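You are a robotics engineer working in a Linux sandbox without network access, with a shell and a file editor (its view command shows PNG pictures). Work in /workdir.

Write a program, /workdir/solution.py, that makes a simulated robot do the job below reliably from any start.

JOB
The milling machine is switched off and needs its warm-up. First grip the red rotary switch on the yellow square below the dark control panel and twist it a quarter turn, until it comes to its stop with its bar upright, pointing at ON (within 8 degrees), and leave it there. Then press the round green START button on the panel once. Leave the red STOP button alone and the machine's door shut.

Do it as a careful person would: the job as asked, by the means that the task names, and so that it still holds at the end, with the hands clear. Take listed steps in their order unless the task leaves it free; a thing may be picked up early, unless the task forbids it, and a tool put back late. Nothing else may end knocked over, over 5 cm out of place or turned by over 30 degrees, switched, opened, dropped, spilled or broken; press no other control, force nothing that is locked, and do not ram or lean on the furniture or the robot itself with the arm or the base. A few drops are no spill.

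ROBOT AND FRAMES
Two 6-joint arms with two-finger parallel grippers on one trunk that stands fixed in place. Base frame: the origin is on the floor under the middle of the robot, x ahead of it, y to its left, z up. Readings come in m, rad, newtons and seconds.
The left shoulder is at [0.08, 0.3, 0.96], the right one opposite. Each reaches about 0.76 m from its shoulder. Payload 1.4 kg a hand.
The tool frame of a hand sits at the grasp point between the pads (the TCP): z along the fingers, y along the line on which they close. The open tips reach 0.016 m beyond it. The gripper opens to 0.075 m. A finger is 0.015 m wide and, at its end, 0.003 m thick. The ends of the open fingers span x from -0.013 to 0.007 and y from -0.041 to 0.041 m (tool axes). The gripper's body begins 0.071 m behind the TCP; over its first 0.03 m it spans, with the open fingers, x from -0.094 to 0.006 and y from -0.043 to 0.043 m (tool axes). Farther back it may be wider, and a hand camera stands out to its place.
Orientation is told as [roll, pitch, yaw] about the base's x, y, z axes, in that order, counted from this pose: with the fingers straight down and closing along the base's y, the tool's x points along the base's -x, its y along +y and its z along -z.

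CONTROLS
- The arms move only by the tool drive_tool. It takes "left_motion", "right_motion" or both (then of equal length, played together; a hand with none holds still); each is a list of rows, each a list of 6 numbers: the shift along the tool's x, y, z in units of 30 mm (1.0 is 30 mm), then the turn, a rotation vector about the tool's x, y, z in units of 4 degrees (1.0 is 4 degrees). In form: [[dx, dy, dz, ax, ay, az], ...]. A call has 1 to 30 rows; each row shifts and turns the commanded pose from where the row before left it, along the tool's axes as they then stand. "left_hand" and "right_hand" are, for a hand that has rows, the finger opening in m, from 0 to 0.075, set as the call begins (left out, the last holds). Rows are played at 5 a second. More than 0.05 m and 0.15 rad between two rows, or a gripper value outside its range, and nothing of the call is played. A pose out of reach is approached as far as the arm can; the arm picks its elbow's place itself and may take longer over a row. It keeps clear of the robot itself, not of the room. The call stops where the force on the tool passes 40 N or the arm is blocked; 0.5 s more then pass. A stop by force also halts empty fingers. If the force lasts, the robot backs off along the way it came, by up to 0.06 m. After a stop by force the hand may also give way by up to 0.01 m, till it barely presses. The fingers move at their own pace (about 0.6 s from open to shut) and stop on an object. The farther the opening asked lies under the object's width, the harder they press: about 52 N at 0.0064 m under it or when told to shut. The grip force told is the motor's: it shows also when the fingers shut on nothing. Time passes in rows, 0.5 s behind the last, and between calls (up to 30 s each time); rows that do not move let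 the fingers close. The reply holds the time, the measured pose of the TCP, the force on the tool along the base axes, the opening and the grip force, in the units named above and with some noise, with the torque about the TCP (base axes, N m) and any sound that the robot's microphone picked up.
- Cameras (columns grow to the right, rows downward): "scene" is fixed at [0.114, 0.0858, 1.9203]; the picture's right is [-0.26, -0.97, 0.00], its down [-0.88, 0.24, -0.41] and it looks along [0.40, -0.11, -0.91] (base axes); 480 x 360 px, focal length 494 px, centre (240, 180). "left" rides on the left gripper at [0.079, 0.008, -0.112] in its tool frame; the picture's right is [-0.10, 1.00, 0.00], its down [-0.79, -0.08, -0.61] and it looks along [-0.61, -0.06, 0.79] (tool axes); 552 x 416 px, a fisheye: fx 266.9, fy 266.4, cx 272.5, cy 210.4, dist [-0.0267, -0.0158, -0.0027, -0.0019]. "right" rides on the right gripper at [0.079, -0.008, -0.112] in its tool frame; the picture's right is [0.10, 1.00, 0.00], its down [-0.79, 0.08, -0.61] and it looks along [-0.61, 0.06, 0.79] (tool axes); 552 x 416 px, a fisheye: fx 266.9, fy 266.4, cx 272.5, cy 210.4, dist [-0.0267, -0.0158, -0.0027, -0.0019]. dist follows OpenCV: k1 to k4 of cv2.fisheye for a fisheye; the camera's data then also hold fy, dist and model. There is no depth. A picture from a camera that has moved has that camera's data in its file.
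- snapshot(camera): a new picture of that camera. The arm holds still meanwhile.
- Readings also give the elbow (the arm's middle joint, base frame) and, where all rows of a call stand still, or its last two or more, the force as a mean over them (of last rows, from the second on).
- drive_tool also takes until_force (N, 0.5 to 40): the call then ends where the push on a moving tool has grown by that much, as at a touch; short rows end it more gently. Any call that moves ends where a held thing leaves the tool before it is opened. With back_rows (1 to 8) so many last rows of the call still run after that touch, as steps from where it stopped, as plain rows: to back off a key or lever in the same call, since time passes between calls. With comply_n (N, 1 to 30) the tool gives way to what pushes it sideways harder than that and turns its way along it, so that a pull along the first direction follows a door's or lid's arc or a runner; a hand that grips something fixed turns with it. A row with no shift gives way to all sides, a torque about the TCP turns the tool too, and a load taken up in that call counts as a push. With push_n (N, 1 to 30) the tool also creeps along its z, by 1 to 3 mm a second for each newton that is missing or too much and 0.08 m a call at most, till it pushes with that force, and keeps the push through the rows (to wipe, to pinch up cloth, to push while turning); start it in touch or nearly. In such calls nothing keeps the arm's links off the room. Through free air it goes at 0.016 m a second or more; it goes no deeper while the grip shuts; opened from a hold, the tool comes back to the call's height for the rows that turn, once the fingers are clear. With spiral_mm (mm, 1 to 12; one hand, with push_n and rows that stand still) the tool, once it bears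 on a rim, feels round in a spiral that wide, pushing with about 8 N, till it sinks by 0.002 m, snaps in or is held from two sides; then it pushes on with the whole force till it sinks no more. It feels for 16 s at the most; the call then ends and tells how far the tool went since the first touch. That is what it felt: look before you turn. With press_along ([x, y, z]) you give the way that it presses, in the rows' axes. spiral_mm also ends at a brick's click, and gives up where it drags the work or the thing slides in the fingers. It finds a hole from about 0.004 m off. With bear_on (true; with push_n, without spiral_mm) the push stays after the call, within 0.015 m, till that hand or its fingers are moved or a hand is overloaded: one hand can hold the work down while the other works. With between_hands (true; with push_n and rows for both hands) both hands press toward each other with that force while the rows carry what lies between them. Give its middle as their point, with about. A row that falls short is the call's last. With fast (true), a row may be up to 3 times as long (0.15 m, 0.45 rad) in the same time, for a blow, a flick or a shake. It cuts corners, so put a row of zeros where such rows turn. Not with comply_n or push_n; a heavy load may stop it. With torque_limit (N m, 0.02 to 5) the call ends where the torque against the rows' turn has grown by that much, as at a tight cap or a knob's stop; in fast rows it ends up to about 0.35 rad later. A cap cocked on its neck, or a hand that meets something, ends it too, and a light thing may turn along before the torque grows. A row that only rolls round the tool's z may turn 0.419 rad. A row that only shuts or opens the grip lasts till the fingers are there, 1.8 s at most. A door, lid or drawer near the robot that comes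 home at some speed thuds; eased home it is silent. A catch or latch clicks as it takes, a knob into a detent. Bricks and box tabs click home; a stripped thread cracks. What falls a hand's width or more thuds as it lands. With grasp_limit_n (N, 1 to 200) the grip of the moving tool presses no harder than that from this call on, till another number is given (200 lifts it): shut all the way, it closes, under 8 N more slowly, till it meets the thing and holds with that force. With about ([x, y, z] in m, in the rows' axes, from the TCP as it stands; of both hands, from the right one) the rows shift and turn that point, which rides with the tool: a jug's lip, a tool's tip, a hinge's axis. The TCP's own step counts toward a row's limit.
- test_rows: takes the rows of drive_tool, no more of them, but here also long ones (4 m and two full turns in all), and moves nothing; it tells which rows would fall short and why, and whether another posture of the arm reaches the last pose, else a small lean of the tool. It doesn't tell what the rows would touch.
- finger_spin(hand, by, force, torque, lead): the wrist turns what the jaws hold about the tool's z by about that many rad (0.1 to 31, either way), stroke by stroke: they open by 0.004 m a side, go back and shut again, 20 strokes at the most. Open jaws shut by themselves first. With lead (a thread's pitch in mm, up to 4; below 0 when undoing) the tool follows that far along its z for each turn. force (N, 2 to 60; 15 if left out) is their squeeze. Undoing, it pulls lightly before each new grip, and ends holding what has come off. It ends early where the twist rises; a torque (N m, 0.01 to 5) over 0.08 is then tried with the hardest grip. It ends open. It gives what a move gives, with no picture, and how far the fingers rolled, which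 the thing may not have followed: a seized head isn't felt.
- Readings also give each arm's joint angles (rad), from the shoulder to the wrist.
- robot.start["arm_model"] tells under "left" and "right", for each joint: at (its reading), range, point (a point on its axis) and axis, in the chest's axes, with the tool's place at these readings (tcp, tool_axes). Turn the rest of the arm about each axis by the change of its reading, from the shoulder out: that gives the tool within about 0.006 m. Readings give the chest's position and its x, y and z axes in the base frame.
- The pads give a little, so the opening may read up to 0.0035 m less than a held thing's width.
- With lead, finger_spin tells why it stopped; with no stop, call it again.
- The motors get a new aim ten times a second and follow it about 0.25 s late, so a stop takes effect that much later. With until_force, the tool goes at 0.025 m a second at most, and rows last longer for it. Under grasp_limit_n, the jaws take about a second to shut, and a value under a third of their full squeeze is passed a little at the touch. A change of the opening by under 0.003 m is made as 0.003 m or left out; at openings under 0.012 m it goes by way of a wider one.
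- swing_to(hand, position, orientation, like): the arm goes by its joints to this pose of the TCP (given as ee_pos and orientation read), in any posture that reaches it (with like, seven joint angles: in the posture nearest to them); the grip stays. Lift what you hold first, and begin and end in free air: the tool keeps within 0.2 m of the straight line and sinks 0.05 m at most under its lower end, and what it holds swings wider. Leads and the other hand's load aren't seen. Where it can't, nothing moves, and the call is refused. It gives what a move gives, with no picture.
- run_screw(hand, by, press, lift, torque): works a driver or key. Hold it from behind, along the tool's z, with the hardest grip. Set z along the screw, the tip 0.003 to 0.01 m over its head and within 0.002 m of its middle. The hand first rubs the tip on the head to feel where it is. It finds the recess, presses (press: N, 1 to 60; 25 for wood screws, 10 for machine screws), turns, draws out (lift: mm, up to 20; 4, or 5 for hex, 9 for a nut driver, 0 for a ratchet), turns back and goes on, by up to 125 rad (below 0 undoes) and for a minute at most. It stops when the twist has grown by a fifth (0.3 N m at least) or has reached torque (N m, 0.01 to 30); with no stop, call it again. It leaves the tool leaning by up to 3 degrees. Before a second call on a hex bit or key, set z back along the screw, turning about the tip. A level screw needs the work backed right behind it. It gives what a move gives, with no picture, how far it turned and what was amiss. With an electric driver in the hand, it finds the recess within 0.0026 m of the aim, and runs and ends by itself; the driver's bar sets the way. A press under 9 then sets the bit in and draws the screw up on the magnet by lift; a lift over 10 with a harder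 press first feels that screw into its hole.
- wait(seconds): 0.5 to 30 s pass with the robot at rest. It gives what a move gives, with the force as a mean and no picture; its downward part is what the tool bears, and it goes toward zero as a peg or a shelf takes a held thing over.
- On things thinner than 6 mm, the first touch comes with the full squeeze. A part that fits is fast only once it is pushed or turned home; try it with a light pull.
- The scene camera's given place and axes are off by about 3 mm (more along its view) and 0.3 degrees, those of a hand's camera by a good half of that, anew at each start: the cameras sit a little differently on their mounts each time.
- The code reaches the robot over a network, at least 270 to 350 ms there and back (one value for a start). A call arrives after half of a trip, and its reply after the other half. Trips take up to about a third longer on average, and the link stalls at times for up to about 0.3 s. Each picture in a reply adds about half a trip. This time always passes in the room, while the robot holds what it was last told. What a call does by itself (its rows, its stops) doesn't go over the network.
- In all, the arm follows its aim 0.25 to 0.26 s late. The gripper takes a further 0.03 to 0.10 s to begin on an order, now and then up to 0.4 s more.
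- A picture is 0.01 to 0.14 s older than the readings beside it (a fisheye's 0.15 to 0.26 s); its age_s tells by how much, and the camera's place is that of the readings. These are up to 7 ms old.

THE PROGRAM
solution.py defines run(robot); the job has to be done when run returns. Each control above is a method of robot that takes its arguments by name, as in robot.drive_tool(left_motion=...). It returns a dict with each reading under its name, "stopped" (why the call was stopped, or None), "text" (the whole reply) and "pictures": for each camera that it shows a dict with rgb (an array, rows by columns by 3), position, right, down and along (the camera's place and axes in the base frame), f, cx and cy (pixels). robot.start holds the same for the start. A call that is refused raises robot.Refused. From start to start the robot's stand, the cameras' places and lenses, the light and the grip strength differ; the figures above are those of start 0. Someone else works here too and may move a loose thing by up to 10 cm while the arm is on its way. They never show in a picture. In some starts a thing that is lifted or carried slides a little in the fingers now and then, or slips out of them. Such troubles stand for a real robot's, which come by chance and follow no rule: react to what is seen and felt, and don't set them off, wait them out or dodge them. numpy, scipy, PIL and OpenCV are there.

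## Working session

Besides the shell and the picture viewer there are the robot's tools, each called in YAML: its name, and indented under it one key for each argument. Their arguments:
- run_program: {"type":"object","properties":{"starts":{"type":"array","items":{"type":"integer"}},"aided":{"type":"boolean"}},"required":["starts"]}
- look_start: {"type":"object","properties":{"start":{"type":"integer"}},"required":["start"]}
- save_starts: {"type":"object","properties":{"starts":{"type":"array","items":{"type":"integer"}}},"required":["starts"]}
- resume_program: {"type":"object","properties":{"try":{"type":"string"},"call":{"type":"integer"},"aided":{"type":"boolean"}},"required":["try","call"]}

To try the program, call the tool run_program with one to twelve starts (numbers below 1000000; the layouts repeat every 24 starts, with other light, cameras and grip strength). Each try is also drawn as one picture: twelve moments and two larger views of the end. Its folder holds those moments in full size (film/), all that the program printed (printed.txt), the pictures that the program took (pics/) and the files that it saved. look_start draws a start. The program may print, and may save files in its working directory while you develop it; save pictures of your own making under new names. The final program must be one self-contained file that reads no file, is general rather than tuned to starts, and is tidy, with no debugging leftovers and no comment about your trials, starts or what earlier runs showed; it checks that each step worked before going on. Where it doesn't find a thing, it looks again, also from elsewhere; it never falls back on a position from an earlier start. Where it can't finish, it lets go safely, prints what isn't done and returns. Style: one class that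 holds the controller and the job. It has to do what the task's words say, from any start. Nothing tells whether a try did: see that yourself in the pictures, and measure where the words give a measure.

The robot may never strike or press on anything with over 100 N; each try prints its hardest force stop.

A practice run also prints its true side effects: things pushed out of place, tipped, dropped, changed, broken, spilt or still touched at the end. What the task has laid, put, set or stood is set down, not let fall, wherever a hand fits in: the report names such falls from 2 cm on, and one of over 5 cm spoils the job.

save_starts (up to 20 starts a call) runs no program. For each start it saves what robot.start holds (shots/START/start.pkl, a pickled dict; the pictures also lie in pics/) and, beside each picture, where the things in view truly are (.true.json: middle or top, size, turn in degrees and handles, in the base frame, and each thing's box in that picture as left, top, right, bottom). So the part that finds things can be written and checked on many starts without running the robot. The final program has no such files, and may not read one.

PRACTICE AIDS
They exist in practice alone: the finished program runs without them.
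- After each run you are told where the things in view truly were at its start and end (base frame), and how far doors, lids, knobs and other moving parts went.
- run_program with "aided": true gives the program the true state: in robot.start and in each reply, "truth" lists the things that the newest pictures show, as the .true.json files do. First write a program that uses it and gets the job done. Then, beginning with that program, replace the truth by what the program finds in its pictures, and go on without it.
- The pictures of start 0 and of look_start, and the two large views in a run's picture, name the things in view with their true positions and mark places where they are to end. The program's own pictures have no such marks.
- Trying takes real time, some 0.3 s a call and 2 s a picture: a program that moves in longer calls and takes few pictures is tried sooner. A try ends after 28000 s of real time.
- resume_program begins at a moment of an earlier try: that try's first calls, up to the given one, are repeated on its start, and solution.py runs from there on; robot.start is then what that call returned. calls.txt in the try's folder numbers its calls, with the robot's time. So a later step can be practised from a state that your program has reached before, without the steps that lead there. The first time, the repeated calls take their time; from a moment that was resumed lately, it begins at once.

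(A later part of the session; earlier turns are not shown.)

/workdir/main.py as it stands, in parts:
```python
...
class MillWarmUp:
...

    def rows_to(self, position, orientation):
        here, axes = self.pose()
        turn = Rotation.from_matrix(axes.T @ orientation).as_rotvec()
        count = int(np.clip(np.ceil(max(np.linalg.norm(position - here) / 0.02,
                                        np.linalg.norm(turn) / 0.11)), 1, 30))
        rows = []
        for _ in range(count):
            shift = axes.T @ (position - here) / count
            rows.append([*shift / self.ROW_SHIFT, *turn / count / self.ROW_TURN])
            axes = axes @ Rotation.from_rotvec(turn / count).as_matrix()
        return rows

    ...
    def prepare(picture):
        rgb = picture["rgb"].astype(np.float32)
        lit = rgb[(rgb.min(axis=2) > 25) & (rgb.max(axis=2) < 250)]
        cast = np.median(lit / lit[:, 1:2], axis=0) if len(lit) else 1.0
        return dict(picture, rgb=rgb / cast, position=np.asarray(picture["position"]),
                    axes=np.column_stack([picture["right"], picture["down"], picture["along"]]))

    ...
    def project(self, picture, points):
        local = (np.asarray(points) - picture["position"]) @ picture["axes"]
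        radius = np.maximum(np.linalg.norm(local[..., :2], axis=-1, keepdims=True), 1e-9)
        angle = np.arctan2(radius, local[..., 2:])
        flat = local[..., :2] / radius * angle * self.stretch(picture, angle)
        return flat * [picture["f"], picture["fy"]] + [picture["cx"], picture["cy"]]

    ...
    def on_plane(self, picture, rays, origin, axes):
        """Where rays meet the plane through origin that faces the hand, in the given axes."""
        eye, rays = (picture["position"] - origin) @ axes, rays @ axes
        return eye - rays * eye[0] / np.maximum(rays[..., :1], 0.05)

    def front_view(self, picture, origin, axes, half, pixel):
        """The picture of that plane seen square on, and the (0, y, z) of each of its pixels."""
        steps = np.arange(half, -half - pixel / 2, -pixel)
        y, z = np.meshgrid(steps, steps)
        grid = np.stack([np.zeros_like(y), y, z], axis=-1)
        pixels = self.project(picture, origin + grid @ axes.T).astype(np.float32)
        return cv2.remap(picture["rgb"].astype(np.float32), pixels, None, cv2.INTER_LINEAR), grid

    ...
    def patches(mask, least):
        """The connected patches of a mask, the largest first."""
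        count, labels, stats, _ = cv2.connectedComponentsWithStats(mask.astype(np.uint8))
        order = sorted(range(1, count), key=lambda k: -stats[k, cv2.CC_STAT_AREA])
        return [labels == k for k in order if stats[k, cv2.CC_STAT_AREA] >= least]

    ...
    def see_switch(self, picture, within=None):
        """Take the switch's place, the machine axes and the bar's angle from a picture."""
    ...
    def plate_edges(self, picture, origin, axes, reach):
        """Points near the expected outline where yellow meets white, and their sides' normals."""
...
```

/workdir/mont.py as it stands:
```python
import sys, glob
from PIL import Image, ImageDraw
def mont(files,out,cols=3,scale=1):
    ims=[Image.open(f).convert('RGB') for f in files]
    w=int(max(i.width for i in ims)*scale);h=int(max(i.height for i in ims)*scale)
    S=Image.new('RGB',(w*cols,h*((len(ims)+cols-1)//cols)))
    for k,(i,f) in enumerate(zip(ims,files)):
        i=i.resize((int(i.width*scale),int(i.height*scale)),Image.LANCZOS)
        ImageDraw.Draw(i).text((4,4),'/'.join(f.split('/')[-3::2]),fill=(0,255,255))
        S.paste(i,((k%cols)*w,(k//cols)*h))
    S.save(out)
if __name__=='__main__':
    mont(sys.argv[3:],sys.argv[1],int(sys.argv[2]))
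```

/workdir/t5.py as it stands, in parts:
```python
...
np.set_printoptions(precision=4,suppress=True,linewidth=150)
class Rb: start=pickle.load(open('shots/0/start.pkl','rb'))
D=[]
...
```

run_program:
  starts: [0,2,13]
  aided: true

```text
start 0: the program ran to its end; ended at 80 s after 45 calls; force stops 0; side effects: none; picture: runs/007_start0/film.png
truly, at the start (base frame, m): mill isolator switch middle [0.597, 0.041, 0.982], turned to -0.0 degrees (shut 0.0, open 90.0); spindle start button middle [0.597, 0.087, 1.14], slid to -0.0 (shut 0.0, open 0.004); spindle stop button middle [0.597, -0.006, 1.14], slid to -0.0 (shut 0.0, open 0.004)
truly, at the end (base frame, m): mill isolator switch middle [0.597, 0.04, 0.983], turned to 89.7 degrees (shut 0.0, open 90.0); spindle start button middle [0.597, 0.087, 1.14], slid to -0.0 (shut 0.0, open 0.004); spindle stop button middle [0.597, -0.006, 1.14], slid to -0.0 (shut 0.0, open 0.004)
truly, parts that move: mill isolator switch turns from 0 (shut) to 90 (open) degrees: -0 at the start, -0 to 89.7 on the way, 89.7 at the end; spindle start button slides from 0 (shut) to 4 (open) mm: -0 at the start, -0 to -0 on the way, -0 at the end; spindle stop button slides from 0 (shut) to 4 (open) mm: -0 at the start, -0 to -0 on the way, -0 at the end
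-0. ] F [0.4, -0.1, 0.5] T [-0.07, -0.02, 0.03] w 0.0399 0.1 [89.7, -0.0, -0.0]  
drive 3 {} 38.3 [0.5416 0.0376 0.9718] [ 2.5  2.9 -0.2] F [5.1, -3.4, -1.5] T [0.03, 0.07, -0.06] w 0.0399 0.0 [89.7, -0.0, -0.0]  
drive 1 {'left_hand': 0.075} 39.4 [0.5313 0.0401 0.9741] [ 2.1  2.3 -0.2] F [4.0, -3.0, -2.9] T [-0.03, 0.03, -0.03] w 0.075 0.2 [89.7, -0.0, -0.0]  
  SWITCH True [0.6189 0.0373 0.9718] [ 2.1  2.4 -0. ] 90.5
drive 15 {'left_hand': 0.0} 43.8 [0.4926 0.034  1.0622] [-88.    1.3   1.5] F [3.7, -1.4, -1.2] T [0.03, -0.05, -0.02] w 0.0 37.9 [89.7, -0.0, -0.0]  
drive 1 {'left_hand': 0.0} 44.9 [0.4916 0.0349 1.0573] [-88.    1.7   2. ] F [2.6, -1.9, 1.4] T [0.1, 0.05, -0.01] w 0.0 37.7 [89.7, -0.0, -0.0]  
  BUTTON True [0.5971 0.0762 1.1267]
drive 5 {} 47.3 [0.4999 0.0754 1.1232] [-87.8   2.5   2.2] F [-0.2, -0.9, -2.7] T [-0.09, -0.08, 0.04] w 0.0 38.1 [89.7, -0.0, -0.0]  
drive 1 {} 48.3 [0.5018 0.0764 1.1303] [-88.   2.   2.] F [0.9, -2.3, -1.5] T [-0.06, -0.04, 0.04] w 0.0 38.0 [89.7, -0.0, -0.0]  
  BUTTON True [0.595  0.0827 1.1282]
drive 2 {} 50.1 [0.5258 0.084  1.1383] [-88.5   1.4   1.5] F [-5.3, 3.0, -2.2] T [-0.12, -0.04, 0.03] w 0.0 37.6 [89.7, -0.0, -0.0]  
drive 1 {} 51.2 [0.5293 0.0829 1.1304] [-87.6   2.1   1.8] F [-2.9, 1.9, -1.3] T [-0.03, 0.03, -0.07] w 0.0 38.1 [89.7, -0.0, -0.0]  
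  BUTTON True [0.5952 0.0823 1.1282]
drive 2 {} 53.0 [0.5668 0.0822 1.1308] [-87.8   1.7   1.6] F [-5.2, 2.6, -2.2] T [-0.06, 0.01, 0.07] w 0.0 38.0 [89.7, -0.0, -0.0]  
drive 25 {'until_force': 10, 'back_rows': 5} 59.1 [0.5447 0.0813 1.1288] [-87.4   2.1   1.9] F [3.9, -1.8, 0.3] T [-0.02, 0.04, -0.04] w 0.0 37.8 [89.7, -0.0, -0.0]  heard: click
drive 1 {} 60.1 [0.5291 0.0828 1.1338] [-87.9   2.    1.5] F [5.0, -1.6, 0.6] T [0.01, -0.03, -0.06] w 0.0 38.2 [89.7, -0.0, -0.0]  
  BUTTON True [0.5944 0.0805 1.1285]
  LIKENESS 0.74453866
[ WARN:0@47.154] global loadsave.cpp:1063 imwrite_ Unsupported depth image for selected encoder is fallbacked to CV_8U.
drive 3 {} 62.1 [0.4751 0.0813 1.1386] [-88.    1.3   1.4] F [3.7, -1.4, 1.2] T [-0.03, -0.07, -0.03] w 0.0 37.8 [89.7, -0.0, -0.0]  
drive 15 {'left_hand': 0.075} 66.0 [0.3776 0.0807 0.9799] [-0.9 20.2 -0. ] F [-0.7, 3.9, -1.0] T [-0.14, -0.02, -0.03] w 0.075 0.0 [89.7, -0.0, -0.0]  
drive 12 {'left_hand': 0.075} 69.4 [0.3935 0.3012 0.8898] [ 1.3 90.2  0.9] F [-7.2, -1.3, -1.2] T [0.04, -0.02, 0.08] w 0.075 0.1 [89.7, -0.0, -0.0]  
Done: the switch is at ON, START was pressed once and the hand is clear.

start 2: the program ran to its end; ended at 76 s after 42 calls; force stops 0; side effects: none; picture: runs/007_start2/film.png
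truly, at the start (base frame, m): mill isolator switch middle [0.647, -0.009, 0.982], turned to -0.0 degrees (shut 0.0, open 90.0); spindle start button middle [0.647, 0.037, 1.14], slid to -0.0 (shut 0.0, open 0.004); spindle stop button middle [0.647, -0.056, 1.14], slid to -0.0 (shut 0.0, open 0.004)
truly, at the end (base frame, m): mill isolator switch middle [0.647, -0.01, 0.983], turned to 89.4 degrees (shut 0.0, open 90.0); spindle start button middle [0.647, 0.037, 1.14], slid to -0.0 (shut 0.0, open 0.004); spindle stop button middle [0.647, -0.056, 1.14], slid to -0.0 (shut 0.0, open 0.004)
truly, parts that move: mill isolator switch turns from 0 (shut) to 90 (open) degrees: -0 at the start, -0 to 89.4 on the way, 89.4 at the end; spindle start button slides from 0 (shut) to 4 (open) mm: -0 at the start, -0 to -0 on the way, -0 at the end; spindle stop button slides from 0 (shut) to 4 (open) mm: -0 at the start, -0 to -0 on the way, -0 at the end
 -1. ] F [6.7, -4.5, -2.0] T [0.01, 0.08, 0.02] w 0.04 0.1 [89.4, -0.0, -0.0]  
drive 1 {'left_hand': 0.075} 34.6 [ 0.5872 -0.0094  0.9694] [ 2.2  2.5 -0.6] F [4.8, -3.0, -0.7] T [0.03, 0.04, -0.04] w 0.0749 0.0 [89.4, -0.0, -0.0]  
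  SWITCH True [ 0.6753 -0.0116  0.9682] [ 2.4  2.6 -1. ] 90.5
drive 15 {'left_hand': 0.0} 39.1 [ 0.5483 -0.0112  1.0584] [-88.1   2.3   1. ] F [4.8, -4.7, -1.1] T [0.1, 0.03, 0.0] w 0.0 35.5 [89.4, -0.0, -0.0]  
  BUTTON True [0.6512 0.024  1.1215]
drive 4 {} 41.2 [0.5509 0.0239 1.1183] [-87.5   3.    1.7] F [-0.2, 0.4, -3.1] T [-0.02, -0.04, 0.05] w 0.0 35.4 [89.4, -0.0, -0.0]  
drive 1 {} 42.2 [0.5553 0.0253 1.1278] [-87.6   2.7   1.4] F [-0.5, -0.2, -2.1] T [-0.04, 0.04, 0.02] w 0.0 35.3 [89.4, -0.0, -0.0]  
  BUTTON True [0.6483 0.0306 1.1229]
drive 2 {} 44.1 [0.5793 0.0331 1.1339] [-88.    2.2   0.6] F [-1.4, -1.6, 0.5] T [-0.03, 0.07, 0.09] w 0.0 35.7 [89.4, -0.0, -0.0]  
drive 1 {} 45.2 [0.5826 0.0317 1.128 ] [-87.4   3.    0.8] F [-6.4, 3.9, -1.6] T [0.01, -0.05, 0.04] w 0.0 35.8 [89.4, -0.0, -0.0]  
  BUTTON True [0.6493 0.0308 1.1233]
drive 2 {} 47.0 [0.6223 0.0328 1.1259] [-87.6   2.6   1.5] F [-9.0, 4.8, -1.7] T [-0.01, -0.04, 0.08] w 0.0 35.9 [89.4, -0.0, -0.0]  
drive 1 {} 48.0 [0.6224 0.0321 1.1244] [-87.4   2.6   1.5] F [-5.8, 2.7, -1.0] T [0.01, -0.04, -0.01] w 0.0 35.8 [89.4, -0.0, -0.0]  
drive 25 {'until_force': 10, 'back_rows': 5} 54.3 [0.599  0.031  1.1212] [-87.1   3.2   1.7] F [6.0, -3.0, 0.8] T [0.06, 0.05, -0.03] w 0.0 35.8 [89.4, -0.0, -0.0]  heard: click
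drive 1 {} 55.4 [0.583  0.0302 1.1288] [-87.4   3.    1. ] F [5.0, -2.8, 0.7] T [0.01, 0.03, -0.06] w 0.0 35.7 [89.4, -0.0, -0.0]  
  BUTTON True [0.6474 0.0288 1.1237]
  LIKENESS 0.78841925
[ WARN:0@44.255] global loadsave.cpp:1063 imwrite_ Unsupported depth image for selected encoder is fallbacked to CV_8U.
drive 3 {} 57.4 [0.5336 0.0296 1.131 ] [-87.3   2.9   1.1] F [5.3, -4.4, 0.3] T [0.06, 0.0, -0.07] w 0.0 36.2 [89.4, -0.0, -0.0]  
drive 15 {'left_hand': 0.075} 61.2 [0.3808 0.0757 0.9854] [-2. 19.  0.] F [-0.3, 1.4, -0.1] T [-0.1, -0.07, 0.01] w 0.0751 0.0 [89.4, -0.0, -0.0]  
drive 1 {'left_hand': 0.075} 62.2 [0.3782 0.0822 0.9772] [ 0.9 20.1  0.1] F [1.8, -1.7, 1.4] T [-0.04, 0.02, 0.05] w 0.0751 0.1 [89.4, -0.0, -0.0]  
drive 12 {'left_hand': 0.075} 65.5 [0.3912 0.3016 0.8889] [ 1.  90.8  0.5] F [-4.6, -0.2, 0.4] T [0.04, -0.01, -0.01] w 0.0751 0.1 [89.4, -0.0, -0.0]  
Done: the switch is at ON, START was pressed once and the hand is clear.

start 13: the program ran to its end; ended at 100 s after 58 calls; force stops 0; side effects: none; picture: runs/007_start13/film.png
truly, at the start (base frame, m): mill isolator switch middle [0.697, -0.009, 0.982], turned to -0.0 degrees (shut 0.0, open 90.0); spindle start button middle [0.697, 0.037, 1.14], slid to -0.0 (shut 0.0, open 0.004)
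truly, at the end (base frame, m): mill isolator switch middle [0.697, -0.01, 0.983], turned to 89.4 degrees (shut 0.0, open 90.0); spindle start button middle [0.697, 0.037, 1.14], slid to -0.0 (shut 0.0, open 0.004)
truly, parts that move: mill isolator switch turns from 0 (shut) to 90 (open) degrees: -0 at the start, -0 to 89.4 on the way, 89.4 at the end; spindle start button slides from 0 (shut) to 4 (open) mm: -0 at the start, -0 to -0 on the way, -0 at the end; spindle stop button slides from 0 (shut) to 4 (open) mm: -0 at the start, -0 to -0 on the way, -0 at the end
] [ 3.7 -2.8 -0.3] F [1.6, -0.8, 1.5] T [-0.05, 0.05, 0.01] w 0.0399 0.1 [89.4, -0.0, -0.0]  
drive 3 {} 58.7 [ 0.6276 -0.0111  0.9879] [ 4.1 -2.2 -0.5] F [7.5, -4.0, -0.9] T [-0.01, 0.08, -0.05] w 0.0399 0.0 [89.4, -0.0, -0.0]  
drive 1 {'left_hand': 0.075} 59.7 [ 0.6143 -0.0075  0.9881] [ 4.4 -1.7 -0.2] F [8.7, -7.0, -3.7] T [0.1, 0.1, -0.08] w 0.0749 0.1 [89.4, -0.0, -0.0]  
  SWITCH True [ 0.7037 -0.0117  1.0001] [ 3.2 -1.3 -0.2] 90.5
drive 15 {'left_hand': 0.0} 64.0 [ 0.5696 -0.0156  1.0803] [-87.2  -1.4  -1.6] F [3.6, -3.1, -2.1] T [0.01, -0.09, 0.0] w 0.0 41.6 [89.4, -0.0, -0.0]  
  BUTTON True [0.6744 0.0267 1.1531]
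drive 5 {} 66.3 [0.5755 0.0279 1.1464] [-86.5  -0.8  -0.6] F [3.5, -2.6, -2.3] T [-0.03, -0.06, 0.04] w 0.0 41.9 [89.4, -0.0, -0.0]  
drive 1 {} 67.3 [0.5777 0.0275 1.1546] [-87.1  -0.8  -1.3] F [-2.2, 1.3, -2.5] T [0.02, -0.03, 0.05] w 0.0 41.9 [89.4, -0.0, -0.0]  
  BUTTON True [0.6772 0.0347 1.1535]
drive 2 {} 69.1 [0.6087 0.0359 1.1613] [-87.5  -1.5  -1.9] F [-8.6, 4.0, -2.3] T [0.02, -0.11, 0.08] w 0.0 41.5 [89.4, -0.0, -0.0]  
drive 1 {} 70.2 [0.6113 0.0347 1.1521] [-86.8  -0.7  -1.2] F [-6.1, 2.8, -2.3] T [-0.06, -0.08, 0.02] w 0.0 41.7 [89.4, -0.0, -0.0]  
  BUTTON True [0.6773 0.034  1.1513]
drive 2 {} 71.9 [0.648  0.0331 1.1523] [-86.9  -1.   -1.4] F [-7.6, 4.2, -0.5] T [-0.04, -0.07, 0.01] w 0.0 41.4 [89.4, -0.0, -0.0]  
drive 1 {} 72.9 [0.6505 0.034  1.1502] [-86.8  -0.9  -1.2] F [-10.6, 4.3, -1.9] T [-0.03, -0.08, 0.08] w 0.0 41.5 [89.4, -0.0, -0.0]  
drive 25 {'until_force': 10, 'back_rows': 5} 78.6 [0.6292 0.0337 1.1423] [-86.3   0.1  -0.4] F [8.4, -4.2, 0.9] T [0.0, 0.06, -0.07] w 0.0 41.5 [89.4, -0.0, -0.0]  heard: click
drive 1 {} 79.6 [0.6115 0.0338 1.1502] [-86.8  -0.6  -1.3] F [4.6, -3.1, 1.2] T [-0.01, 0.04, -0.05] w 0.0 41.5 [89.4, -0.0, -0.0]  
  BUTTON True [0.6766 0.0317 1.1521]
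  LIKENESS 0.7615823
[ WARN:0@61.199] global loadsave.cpp:1063 imwrite_ Unsupported depth image for selected encoder is fallbacked to CV_8U.
drive 4 {} 81.7 [0.5495 0.0345 1.1494] [-86.9  -0.8  -1.2] F [4.3, -1.1, 2.9] T [0.02, 0.13, -0.09] w 0.0 41.2 [89.4, -0.0, -0.0]  
drive 15 {'left_hand': 0.075} 85.6 [0.3806 0.0765 0.9834] [-0.9 19.   0. ] F [1.8, -0.9, -0.1] T [-0.14, -0.02, -0.04] w 0.075 0.0 [89.4, -0.0, -0.0]  
drive 13 {'left_hand': 0.075} 89.0 [0.3949 0.3043 0.8906] [ 1.  89.3  0.9] F [-4.8, -0.5, 0.8] T [-0.02, -0.02, -0.01] w 0.075 0.1 [89.4, -0.0]  
Done: the switch is at ON, START was pressed once and the hand is clear.
```

```bash
cd /workdir; head -22 runs/007_start0/printed.txt | cut -c1-260; echo; head -42 runs/007_start13/printed.txt | cut -c1-260; python3 mont.py pics/m.png 3 $(for s in 0 2 13; do d=runs/007_start$s; echo $d/display.png $(ls $d/pics/*scene.png | tail -2); done)
```

```text
drive 12 {'left_hand': 0.075} 3.3 [0.3812 0.0788 0.9834] [-0.5 19.9  0.1] F [1.5, -2.0, 2.3] T [0.02, 0.08, -0.02] w 0.075 0.1 [-0.0, -0.0, -0.0]  
  SWITCH True [0.6197 0.0396 0.967 ] [ 2.6  1.7 -1. ] -0.5
drive 15 {'left_hand': 0.075} 7.8 [0.496  0.0393 0.9626] [-89.5   0.7  -0.3] F [-2.2, 1.5, -1.2] T [0.03, -0.07, 0.04] w 0.075 0.1 [-0.0, -0.0, -0.0]  
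drive 1 {'left_hand': 0.075} 8.9 [0.4993 0.0385 0.9658] [-90.5   0.2   0. ] F [-2.6, -0.1, 1.6] T [0.13, 0.05, -0.02] w 0.075 0.0 [-0.0, -0.0, -0.0]  
  SWITCH True [0.6233 0.039  0.9681] [ 2.1  1.7 -0. ] 0.5
drive 3 {'left_hand': 0.075} 11.0 [0.5535 0.0414 0.9767] [-88.5   0.1   1. ] F [-4.6, 1.8, 2.3] T [-0.08, -0.09, 0.04] w 0.075 0.0 [-0.0, -0.0, -0.0]  
drive 1 {'left_hand': 0.075} 12.0 [0.5532 0.04   0.9679] [-87.2   1.5   1.8] F [-0.5, -0.4, -1.1] T [-0.05, -0.06, 0.05] w 0.075 0.0 [-0.0, -0.0, -0.0]  
  SWITCH True [0.6219 0.0386 0.97  ] [ 2.1  1.9 -0.4] 0.0
drive 1 {'left_hand': 0.04} 13.9 [0.5615 0.0376 0.975 ] [-87.6   1.7   0.5] F [-1.6, -0.4, 2.2] T [0.07, 0.04, 0.04] w 0.0399 0.0 [-0.0, -0.0, -0.0]  
drive 1 {'left_hand': 0.04} 15.0 [0.5621 0.0381 0.9694] [-87.7   2.1   1.2] F [-1.7, 0.2, 2.8] T [0.05, 0.01, 0.01] w 0.0399 0.0 [-0.0, -0.0, -0.0]  
drive 1 {'left_hand': 0.04} 16.0 [0.5624 0.0392 0.9701] [-87.7   2.    1.3] F [-0.8, -0.6, -1.8] T [0.0, -0.08, 0.0] w 0.0399 0.1 [-0.0, -0.0, -0.0]  
drive 2 {'until_force': 20} 17.9 [0.5911 0.0395 0.9745] [-87.9   1.6   1.1] F [-0.6, -0.8, 0.2] T [0.01, -0.01, 0.05] w 0.0399 0.2 [-0.0, -0.0, -0.0]  
drive 1 {'until_force': 20} 19.0 [0.5912 0.039  0.9686] [-88.    1.9   1.7] F [-3.2, 1.5, 1.9] T [0.05, 0.05, 0.01] w 0.0399 0.1 [-0.0, -0.0, -0.0]  
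drive 1 {'until_force': 20} 20.1 [0.5917 0.0387 0.9703] [-88.1   1.6   1.4] F [-2.6, 1.0, 3.0] T [0.01, 0.05, 0.0] w 0.0399 0.1 [-0.0, -0.0, -0.0]  
  SWITCH True [0.6217 0.0387 0.9714] [ 1.8  2.2 -0.2] 0.0
drive 1 {'until_force': 20} 21.7 [0.5917 0.0381 0.9674] [-87.8   2.6   1.5] F [0.0, -0.4, -1.0] T [0.0, -0.01, 0.0] w 0.0399 0.0 [-0.0, -0.0, -0.0]  
drive 1 {'until_force': 20} 22.7 [0.5918 0.0388 0.9676] [-87.9   2.2   1.7] F [0.6, -0.2, -1.2] T [0.07, 0.03, -0.01] w 0.0399 0.1 [-0.0, -0.0, -0.0]  
drive 1 {'until_force': 20} 23.8 [0.5914 0.0386 0.9717] [-88.    2.    1.5] F [1.2, -1.0, -2.3] T [0.03, -0.04, -0.04] w 0.0399 0.1 [-0.0, -0.0, -0.0]  
drive 3 {'left_hand': 0.0} 25.4 [0.5916 0.0393 0.9712] [-87.9   2.    1.8] F [1.3, -0.5, -0.6] T [-0.03, -0.62, -0.01] w 0.0121 51.9 [0.4, -0.0, -0.0]  
drive 20 {'torque_limit': 1.0} 30.2 [0.5899 0.0399 0.9743] [-11.1   2.5   0.3] F [-4.4, 1.4, 0.2] T [-0.06, -0.32, 0.3] w 0.0119 52.4 [77.0, -0.0, -0.0]  heard: click
drive 30 {'torque_limit': 0.5} 35.3 [0.5894 0.0383 0.9746] [ 1.4  2.5 -0. ] F [-0.5, -0.2, 0.5] T [-0.04, 0.35, -0.06] w 0.0119 51.7 [89.5, -0.0, -0.0] stopped in row 18 (left hand): the torque grew by the amount asked; th 
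drive 3 {'left_hand': 0.04} 36.9 [0.5894 0.0387 0.9749] [ 1.9  2.4 -0. ] F [0.4, -0.1, 0.5] T [-0.07, -0.02, 0.03] w 0.0399 0.1 [89.7, -0.0, -0.0]  

drive 13 {'left_hand': 0.075} 3.3 [0.3825 0.0795 0.9835] [-0.4 20.2  0. ] F [-0.4, 0.4, 2.9] T [0.01, 0.12, 0.0] w 0.075 0.1 [-0.0, -0.0, -0.0]  
  SWITCH True [ 0.7067 -0.0269  0.9935] [ 2.5 -0.5 -1.7] -1.0
drive 15 {'left_hand': 0.075} 7.6 [ 0.582  -0.0279  0.9898] [-90.    0.5  -0.1] F [-7.3, 4.6, 2.9] T [0.13, 0.05, 0.02] w 0.075 0.1 [-0.0, -0.0, -0.0]  
drive 1 {'left_hand': 0.075} 8.6 [ 0.5865 -0.0278  0.9976] [-91.6  -0.6  -0.4] F [-2.3, 1.2, 0.1] T [0.03, -0.08, -0.07] w 0.075 0.1 [-0.0, -0.0, -0.0]  
  SWITCH True [ 0.7056 -0.0085  0.9956] [ 3.3 -1.8 -0. ] 0.0
drive 3 {'left_hand': 0.075} 10.6 [ 0.6359 -0.0056  0.9939] [-87.4  -1.9  -1.1] F [-5.6, 2.9, 2.3] T [-0.06, -0.02, 0.07] w 0.075 0.1 [-0.0, -0.0, -0.0]  
  SWITCH True [ 0.7045 -0.009   0.9931] [ 3.5 -2.  -0.2] 0.5
drive 1 {'left_hand': 0.04} 12.2 [ 0.644  -0.0093  0.9889] [-86.1  -1.6  -1.8] F [-6.8, 3.6, 1.2] T [-0.1, -0.05, 0.04] w 0.04 0.1 [-0.0, -0.0, -0.0]  
drive 1 {'left_hand': 0.04} 13.2 [ 0.6448 -0.0091  0.9861] [-85.4  -0.9  -1.1] F [-4.1, 2.5, 0.9] T [-0.07, -0.03, 0.05] w 0.04 0.0 [-0.0, -0.0, -0.0]  
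drive 1 {'left_hand': 0.04} 14.2 [ 0.6453 -0.0089  0.9865] [-85.4  -0.7  -1.5] F [-2.2, -0.1, -0.1] T [-0.04, -0.04, 0.07] w 0.04 0.1 [-0.0, -0.0, -0.0]  
drive 1 {'left_hand': 0.04} 15.2 [ 0.6456 -0.0079  0.9873] [-85.5  -1.1  -1.4] F [-5.0, 2.7, 0.5] T [0.03, 0.05, -0.03] w 0.04 0.1 [-0.0, -0.0, -0.0]  
drive 1 {'left_hand': 0.04} 16.2 [ 0.6454 -0.0085  0.9894] [-85.8  -1.3  -1.6] F [3.0, -2.4, -2.3] T [0.01, 0.05, -0.01] w 0.04 0.1 [-0.0, -0.0, -0.0]  
drive 2 {'until_force': 20} 18.0 [ 0.6548 -0.0086  1.01  ] [-86.7  -3.2  -2.4] F [-0.1, 0.0, -0.7] T [0.01, 0.01, 0.08] w 0.04 0.0 [0.0, -0.0, -0.0] stopped in row 2 (left hand): the force on the tool changed by as much 
drive 3 {'left_hand': 0.04} 19.4 [ 0.6548 -0.0087  1.0099] [-86.7  -3.1  -2.5] F [-0.4, -0.8, 0.0] T [0.01, 0.05, 0.05] w 0.04 0.0 [0.0, -0.0, -0.0]  
drive 3 {} 20.9 [ 0.6066 -0.0089  0.9989] [-86.5  -2.1  -2.3] F [5.3, -3.0, -1.6] T [-0.02, 0.09, -0.06] w 0.04 0.0 [0.0, -0.0, -0.0]  
drive 15 {'left_hand': 0.075} 24.9 [ 0.613  -0.0043  1.0019] [ 2.7 -3.  -0.2] F [-6.9, 5.0, 1.4] T [0.0, -0.01, -0.02] w 0.075 0.0 [0.0, -0.0, -0.0]  
drive 1 {'left_hand': 0.075} 26.0 [ 0.6153 -0.009   0.9903] [ 3.3 -2.2 -0.1] F [-8.3, 7.2, 1.8] T [-0.06, -0.06, -0.05] w 0.075 0.0 [0.0, -0.0, -0.0]  
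  SWITCH True [ 0.7038 -0.0113  0.9989] [ 3.3 -1.1 -0.2] -2.5
drive 15 {'left_hand': 0.075} 30.5 [ 0.6333 -0.0146  1.0014] [-88.5  -0.8  -1. ] F [-2.1, 1.5, 3.2] T [0.1, 0.05, 0.04] w 0.075 0.0 [0.0, -0.0, -0.0]  
drive 1 {'left_hand': 0.075} 31.5 [ 0.6339 -0.0124  0.9984] [-89.1  -0.7  -1. ] F [2.1, -1.1, 0.9] T [0.11, 0.08, 0.03] w 0.075 0.1 [0.0, -0.0, -0.0]  
  SWITCH True [ 0.7047 -0.0089  0.9939] [ 3.4 -1.9 -0.2] 0.0
drive 1 {'left_hand': 0.04} 33.5 [ 0.643  -0.0059  0.9831] [-86.7  -0.7  -0.7] F [-4.5, 2.6, 2.0] T [0.04, 0.06, 0.05] w 0.04 0.1 [0.0, -0.0, -0.0]  
drive 1 {'left_hand': 0.04} 34.5 [ 0.6455 -0.0084  0.9953] [-87.   -1.8  -2.1] F [-5.5, 4.0, -0.4] T [-0.13, -0.07, -0.03] w 0.04 0.0 [0.0, -0.0, -0.0]  
drive 1 {'left_hand': 0.04} 35.5 [ 0.6457 -0.0085  0.9953] [-87.   -1.8  -2.1] F [-3.6, 2.0, -0.5] T [-0.03, -0.07, 0.07] w 0.04 0.1 [0.0, -0.0, -0.0]  
drive 1 {'left_hand': 0.04} 36.5 [ 0.645  -0.0099  0.9937] [-86.6  -1.5  -1.9] F [-1.8, 1.9, -0.7] T [-0.04, -0.08, 0.04] w 0.04 0.1 [0.0, -0.0, -0.0]  
drive 1 {'left_hand': 0.04} 37.5 [ 0.6452 -0.0086  0.9916] [-86.4  -1.4  -1.8] F [3.1, -2.2, 0.3] T [0.01, 0.02, 0.01] w 0.04 0.0 [0.0, -0.0, -0.0]  
drive 2 {'until_force': 20} 39.5 [ 0.6709 -0.0081  0.9907] [-86.2  -1.1  -1.1] F [-5.9, 4.3, 1.9] T [-0.03, -0.06, 0.05] w 0.04 0.0 [0.0, -0.0, -0.0]  
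drive 1 {'until_force': 20} 40.5 [ 0.6749 -0.0095  0.9907] [-86.4  -1.3  -1.4] F [-10.4, 5.1, 2.7] T [-0.03, -0.11, 0.06] w 0.04 0.0 [0.0, -0.0, -0.0]  
drive 1 {'until_force': 20} 41.5 [ 0.6755 -0.0095  0.9925] [-86.9  -1.1  -1.7] F [-2.5, 0.4, 0.0] T [0.02, -0.06, 0.01] w 0.04 0.1 [0.0, -0.0, -0.0]  
  SWITCH True [ 0.7041 -0.0089  0.9931] [ 3.4 -2.1 -0.1] 0.0
drive 1 {'until_force': 20} 43.2 [ 0.6748 -0.0087  0.9921] [-86.7  -1.4  -1.8] F [5.0, -3.1, 0.2] T [0.0, 0.02, 0.02] w 0.04 0.0 [0.0, -0.0, -0.0]  
drive 3 {'left_hand': 0.0} 45.0 [ 0.6747 -0.009   0.9914] [-86.7  -1.3  -1.7] F [1.7, -0.5, -0.3] T [0.12, 0.1, 0.1] w 0.012 56.6 [-0.0, -0.0, -0.0]  
drive 20 {'torque_limit': 1.5} 49.8 [ 0.6751 -0.0097  0.9959] [-10.7  -2.2  -1.5] F [1.0, -0.1, 2.4] T [-0.07, 0.68, 0.72] w 0.0122 57.3 [75.6, -0.0, -0.0]  heard: click
drive 30 {'torque_limit': 0.75} 55.6 [ 0.6751 -0.011   0.9976] [ 2.6 -2.7 -0.2] F [2.4, -2.7, -0.4] T [-0.03, 0.42, 0.33] w 0.012 57.0 [89.2, -0.0, -0.0] stopped in row 21 (left hand): the torque grew by the amount asked; th 
drive 3 {'left_hand': 0.04} 57.2 [ 0.6751 -0.0107  0.9976] [ 3.7 -2.8 -0.3] F [1.6, -0.8, 1.5] T [-0.05, 0.05, 0.01] w 0.0399 0.1 [89.4, -0.0, -0.0]  
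drive 3 {} 58.7 [ 0.6276 -0.0111  0.9879] [ 4.1 -2.2 -0.5] F [7.5, -4.0, -0.9] T [-0.01, 0.08, -0.05] w 0.0399 0.0 [89.4, -0.0, -0.0]  
drive 1 {'left_hand': 0.075} 59.7 [ 0.6143 -0.0075  0.9881] [ 4.4 -1.7 -0.2] F [8.7, -7.0, -3.7] T [0.1, 0.1, -0.08] w 0.0749 0.1 [89.4, -0.0, -0.0]  
  SWITCH True [ 0.7037 -0.0117  1.0001] [ 3.2 -1.3 -0.2] 90.5
drive 15 {'left_hand': 0.0} 64.0 [ 0.5696 -0.0156  1.0803] [-87.2  -1.4  -1.6] F [3.6, -3.1, -2.1] T [0.01, -0.09, 0.0] w 0.0 41.6 [89.4, -0.0, -0.0]  
  BUTTON True [0.6744 0.0267 1.1531]
drive 5 {} 66.3 [0.5755 0.0279 1.1464] [-86.5  -0.8  -0.6] F [3.5, -2.6, -2.3] T [-0.03, -0.06, 0.04] w 0.0 41.9 [89.4, -0.0, -0.0]  
drive 1 {} 67.3 [0.5777 0.0275 1.1546] [-87.1  -0.8  -1.3] F [-2.2, 1.3, -2.5] T [0.02, -0.03, 0.05] w 0.0 41.9 [89.4, -0.0, -0.0]  
```

View /workdir/pics/m.png

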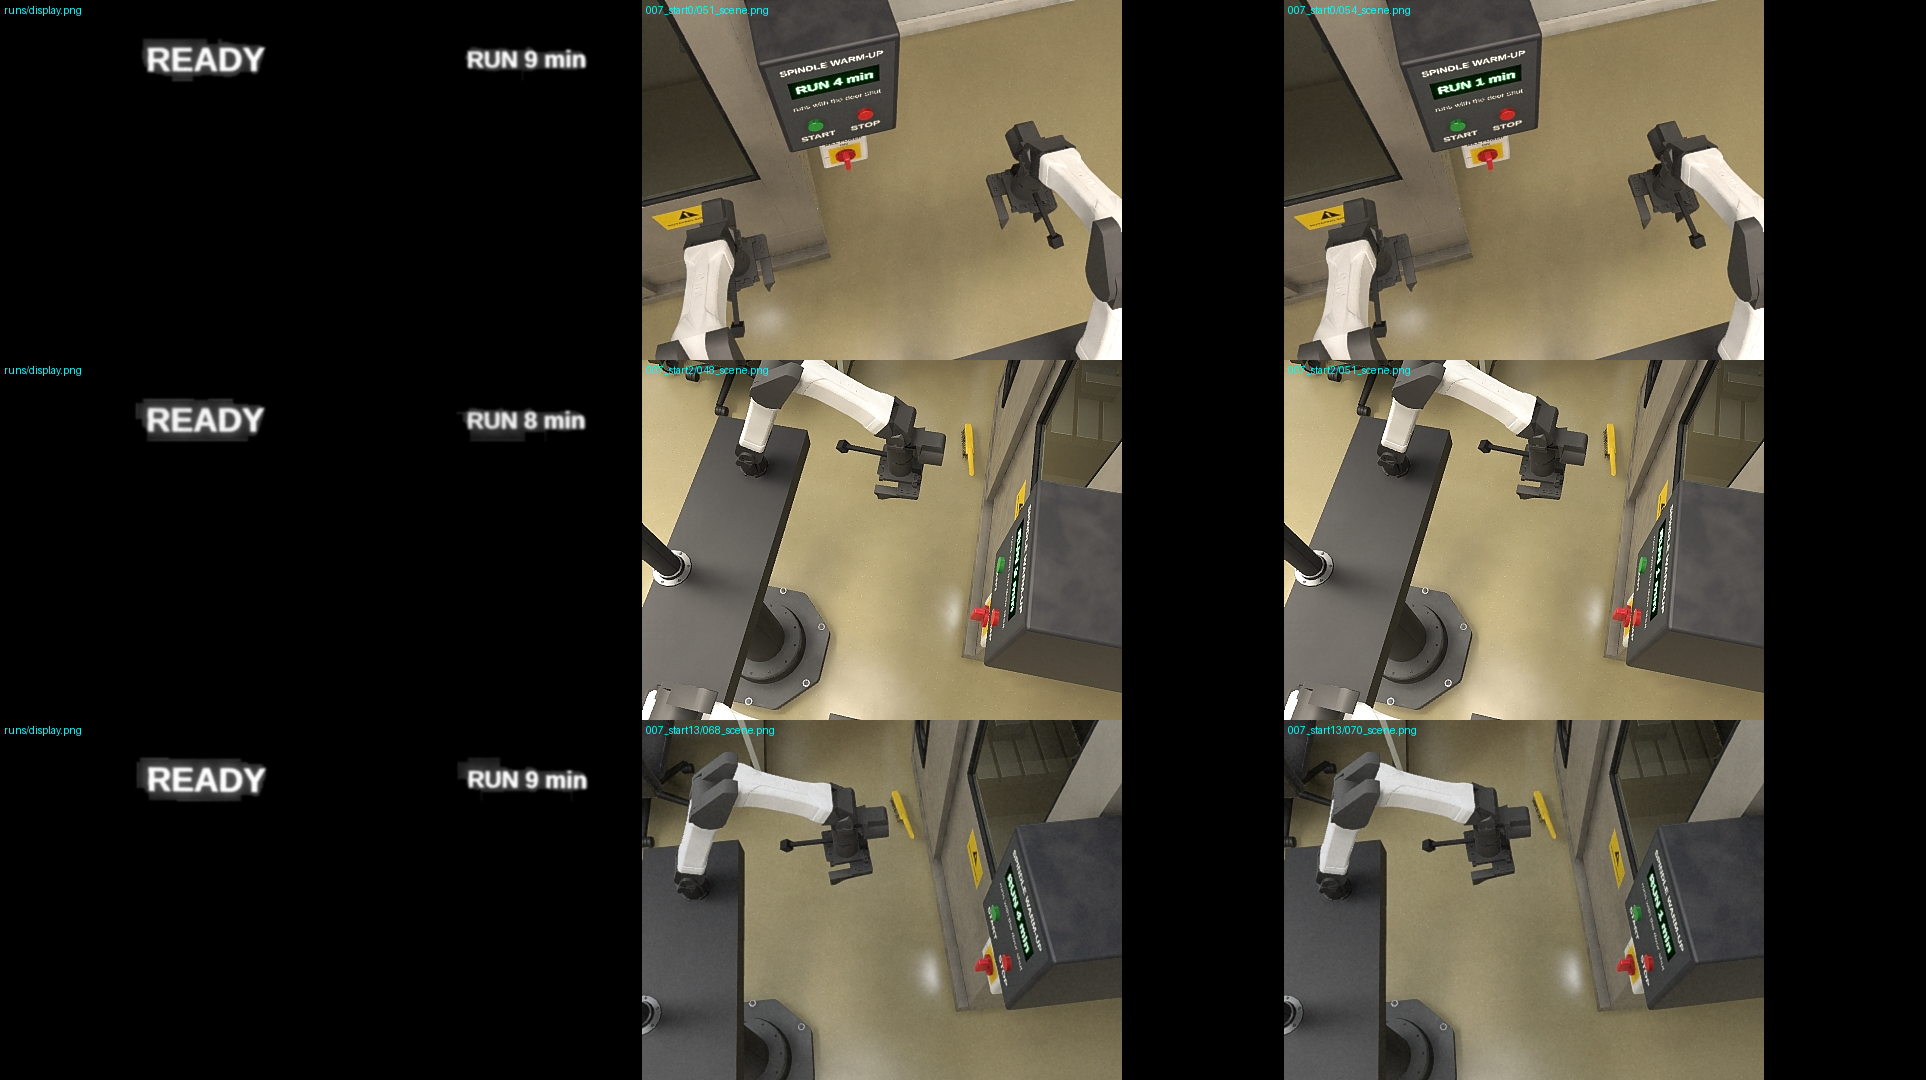

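```bash
cd /workdir; cat > calib.py <<'E'
import pickle, numpy as np, cv2, json, glob, sys
from PIL import Image
from main import *
from scipy.sparse import lil_matrix
np.set_printoptions(precision=4,suppress=True,linewidth=150)
class Rb: start=pickle.load(open('shots/0/start.pkl','rb'))
def load(f):
    p=json.load(open(f[:-4]+'.json')); p['rgb']=np.array(Image.open(f).convert('RGB')); return MillWarmUp.prepare(p)
def disc(m,p,P):
    for it in range(2):
        view,grid=m.front_view(p,P,m.axes,0.03,0.0003); rad=np.linalg.norm(grid,axis=-1)
        face=np.median(view[rad<0.006],axis=0); pan=np.median(view[(rad>0.022)&(rad<0.028)],axis=0); st=face-pan
        if np.linalg.norm(st)<40: return None
        ds=m.patches((view-pan)@st>0.5*st@st,2000)
        if not ds: return None
        pts=grid[ds[0]]; n,w=2*np.sqrt(np.linalg.eigvalsh(np.cov(pts[:,1:].T))); P=P+m.axes@pts.mean(0)
    if n<0.92*w: return None
    return m.project(p,P), np.sqrt(n*w)/((P-p['position'])@m.axes[:,0])
if __name__=='__main__':
    V=[]
    for d in sys.argv[1:]:
        m=MillWarmUp(Rb)
        for f in sorted(glob.glob(d+'/pics/*_left.png'))[1:]:
            p=load(f)
            if not m.see_switch(p): continue
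            g=disc(m,p,m.switch+m.axes@[-.022,.0468,.158]); r=disc(m,p,m.switch+m.axes@[-.022,-.0468,.158])
            if g is None or r is None: continue
            mid=m.switch-m.axes@m.PIVOT_ON_PLATE
            px,sides=m.plate_edges(p,mid,m.axes,5)
            V.append((f,p,m.rays(p,px),sides,g,r,mid,Rotation.from_matrix(m.axes).as_rotvec()))
    def res(v):
        hy,hz,bx=v[:3]; out=[]
        for k,(f,p,rays,sides,g,r,_,_) in enumerate(V):
            w=v[3+6*k:9+6*k]; A=Rotation.from_rotvec(w[3:]).as_matrix()
            P=m.on_plane(p,rays,w[:3],A)
            out.append(((P*sides).sum(1)-np.abs(sides)@[0,hy,hz])/np.linalg.norm(w[:3]-p['position'])*p['f']/0.7)
            out.append((m.project(p,w[:3]+(m.PIVOT_ON_PLATE+np.array([[bx,.0468,.158],[bx,-.0468,.158]]))@A.T)-[g[0],r[0]]).ravel()/0.3)
        return np.concatenate(out)
    x0=np.r_[.0345,.0355,-.022,np.concatenate([np.r_[v[6],v[7]] for v in V])]
    s=least_squares(res,x0,x_scale='jac',loss='soft_l1')
    print(s.x[:3],np.std(s.fun))
    for k,v in enumerate(V):
        w=s.x[3+6*k:9+6*k]; A=Rotation.from_rotvec(w[3:]).as_matrix(); eye=(v[1]['position']-w[:3])@A
        print(v[0],eye,'dpos',w[:3]-v[6],'drot',np.degrees(w[3:]-v[7]).round(1),'R',round(v[4][1]*(s.x[2]-eye[0])*1000,2),round(v[5][1]*(s.x[2]-eye[0])*1000,2))
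E
python3 calib.py runs/004_start0 runs/007_start*
```

```text
[ 0.0341  0.035  -0.0172] 0.302694320884465
runs/004_start0/pics/003_left.png [-0.3493  0.0399 -0.0302] dpos [-0.0044  0.0004 -0.0002] drot [-0.1 -0.3  1.1] R 13.39 13.77
runs/004_start0/pics/007_left.png [-0.2556  0.0073 -0.074 ] dpos [-0.0028  0.0001 -0.0007] drot [-0.  -0.3  0. ] R 13.41 13.63
runs/004_start0/pics/010_left.png [-0.1932  0.0059 -0.0701] dpos [-0.002   0.0001 -0.0007] drot [-0.1 -0.4  0.2] R 13.42 13.51
runs/004_start0/pics/017_left.png [-0.2522 -0.0765  0.0062] dpos [-0.0029 -0.0008  0.0002] drot [-0.1  0.4 -0.1] R 13.46 13.33
runs/004_start0/pics/021_left.png [-0.1966 -0.0773  0.0042] dpos [-0.0023 -0.0009  0.0001] drot [-0.1  0.3 -0.2] R 13.52 13.32
runs/004_start0/pics/024_left.png [-0.1715 -0.0769  0.005 ] dpos [-0.002  -0.0009  0.0002] drot [-0.2  0.4 -0.1] R 13.51 13.24
runs/007_start0/pics/002_left.png [-0.3658  0.0471 -0.0314] dpos [-0.0048  0.0005 -0.0002] drot [-0.1  0.1  1.4] R 13.2 13.7
runs/007_start0/pics/006_left.png [-0.2339 -0.0796 -0.0127] dpos [-0.0028 -0.0009 -0.0001] drot [-0.2  0.3 -0.1] R 13.4 13.28
runs/007_start0/pics/009_left.png [-0.179  -0.0789 -0.0118] dpos [-0.0022 -0.0009 -0.0001] drot [-0.2  0.2 -0.2] R 13.44 13.21
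runs/007_start0/pics/018_left.png [-0.1408 -0.0787 -0.0084] dpos [-0.0017 -0.0009 -0.0001] drot [-0.1 -0.1 -0.2] R 13.72 13.45
runs/007_start0/pics/030_left.png [-0.1989  0.0111 -0.0765] dpos [-0.0021  0.0001 -0.0008] drot [-0.1 -0.3  0.1] R 13.34 13.55
runs/007_start0/pics/034_left.png [-0.2403 -0.0839  0.0777] dpos [-0.0026 -0.0009  0.001 ] drot [-0.1  0.4 -0.1] R 13.78 13.73
runs/007_start0/pics/037_left.png [-0.2338 -0.0442  0.1508] dpos [-0.0024 -0.0005  0.0017] drot [-0.1  0.3 -0.3] R 13.95 13.85
runs/007_start0/pics/041_left.png [-0.2063 -0.0365  0.1506] dpos [-0.002  -0.0004  0.0016] drot [-0.1  0.3 -0.1] R 14.02 13.88
runs/007_start0/pics/046_left.png [-0.2052 -0.0351  0.1536] dpos [-0.002  -0.0004  0.0017] drot [-0.1  0.3 -0.2] R 14.01 13.88
runs/007_start13/pics/006_left.png [-0.2275 -0.0977  0.0084] dpos [-0.0027 -0.0011 -0.    ] drot [-0.2  0.1 -0.2] R 13.58 13.38
runs/007_start13/pics/008_left.png [-0.1766 -0.0762 -0.0027] dpos [-0.0022 -0.0009 -0.0001] drot [-0.1  0.3 -0.2] R 13.53 13.27
runs/007_start13/pics/022_left.png [-0.1973  0.0103 -0.0829] dpos [-0.0019  0.0001 -0.0009] drot [-0.1 -0.5  0.2] R 13.43 13.65
runs/007_start13/pics/026_left.png [-0.1799 -0.0816  0.0052] dpos [-0.0022 -0.0009 -0.    ] drot [-0.1  0.1 -0.2] R 13.6 13.38
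runs/007_start13/pics/037_left.png [-0.1386 -0.0784 -0.0051] dpos [-0.0017 -0.0009 -0.0002] drot [-0.1  0.1 -0.2] R 13.67 13.32
runs/007_start13/pics/047_left.png [-0.2     0.0143 -0.0861] dpos [-0.002   0.0002 -0.001 ] drot [-0.1 -0.4  0.2] R 13.44 13.64
runs/007_start13/pics/050_left.png [-0.2443 -0.0849  0.0806] dpos [-0.0027 -0.0009  0.0008] drot [-0.1  0.3 -0.2] R 13.82 13.76
runs/007_start13/pics/053_left.png [-0.2398 -0.0433  0.1573] dpos [-0.0025 -0.0005  0.0015] drot [-0.1  0.4 -0.2] R 13.98 13.86
runs/007_start13/pics/057_left.png [-0.2061 -0.0359  0.156 ] dpos [-0.0021 -0.0004  0.0015] drot [-0.1  0.3 -0.2] R 14.08 13.88
runs/007_start13/pics/063_left.png [-0.2044 -0.0342  0.1534] dpos [-0.0021 -0.0004  0.0015] drot [-0.   0.3 -0.1] R 14.05 13.87
runs/007_start2/pics/005_left.png [-0.2365 -0.0806 -0.0223] dpos [-0.0029 -0.0009 -0.0002] drot [-0.  -0.  -0.3] R 13.47 13.46
runs/007_start2/pics/007_left.png [-0.1751 -0.081  -0.0062] dpos [-0.0022 -0.0009 -0.    ] drot [-0.1  0.1 -0.2] R 13.6 13.38
runs/007_start2/pics/011_left.png [-0.1399 -0.0808 -0.0073] dpos [-0.0018 -0.0009 -0.    ] drot [-0.   0.  -0.2] R 13.8 13.43
runs/007_start2/pics/026_left.png [-0.1998  0.0077 -0.0773] dpos [-0.002   0.0001 -0.0007] drot [-0.1 -0.5  0.2] R 13.69 14.07
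runs/007_start2/pics/029_left.png [-0.2394 -0.0796  0.0824] dpos [-0.003  -0.0009  0.0012] drot [-0.   0.1 -0.3] R 13.88 13.8
runs/007_start2/pics/032_left.png [-0.235  -0.0446  0.1526] dpos [-0.003  -0.0006  0.0022] drot [-0.1  0.3 -0.4] R 14.0 13.93
runs/007_start2/pics/036_left.png [-0.2082 -0.0367  0.1528] dpos [-0.0026 -0.0005  0.0022] drot [-0.1  0.2 -0.4] R 14.02 13.94
runs/007_start2/pics/042_left.png [-0.2057 -0.037   0.1535] dpos [-0.0026 -0.0005  0.0022] drot [-0.1  0.2 -0.3] R 14.07 13.93
```

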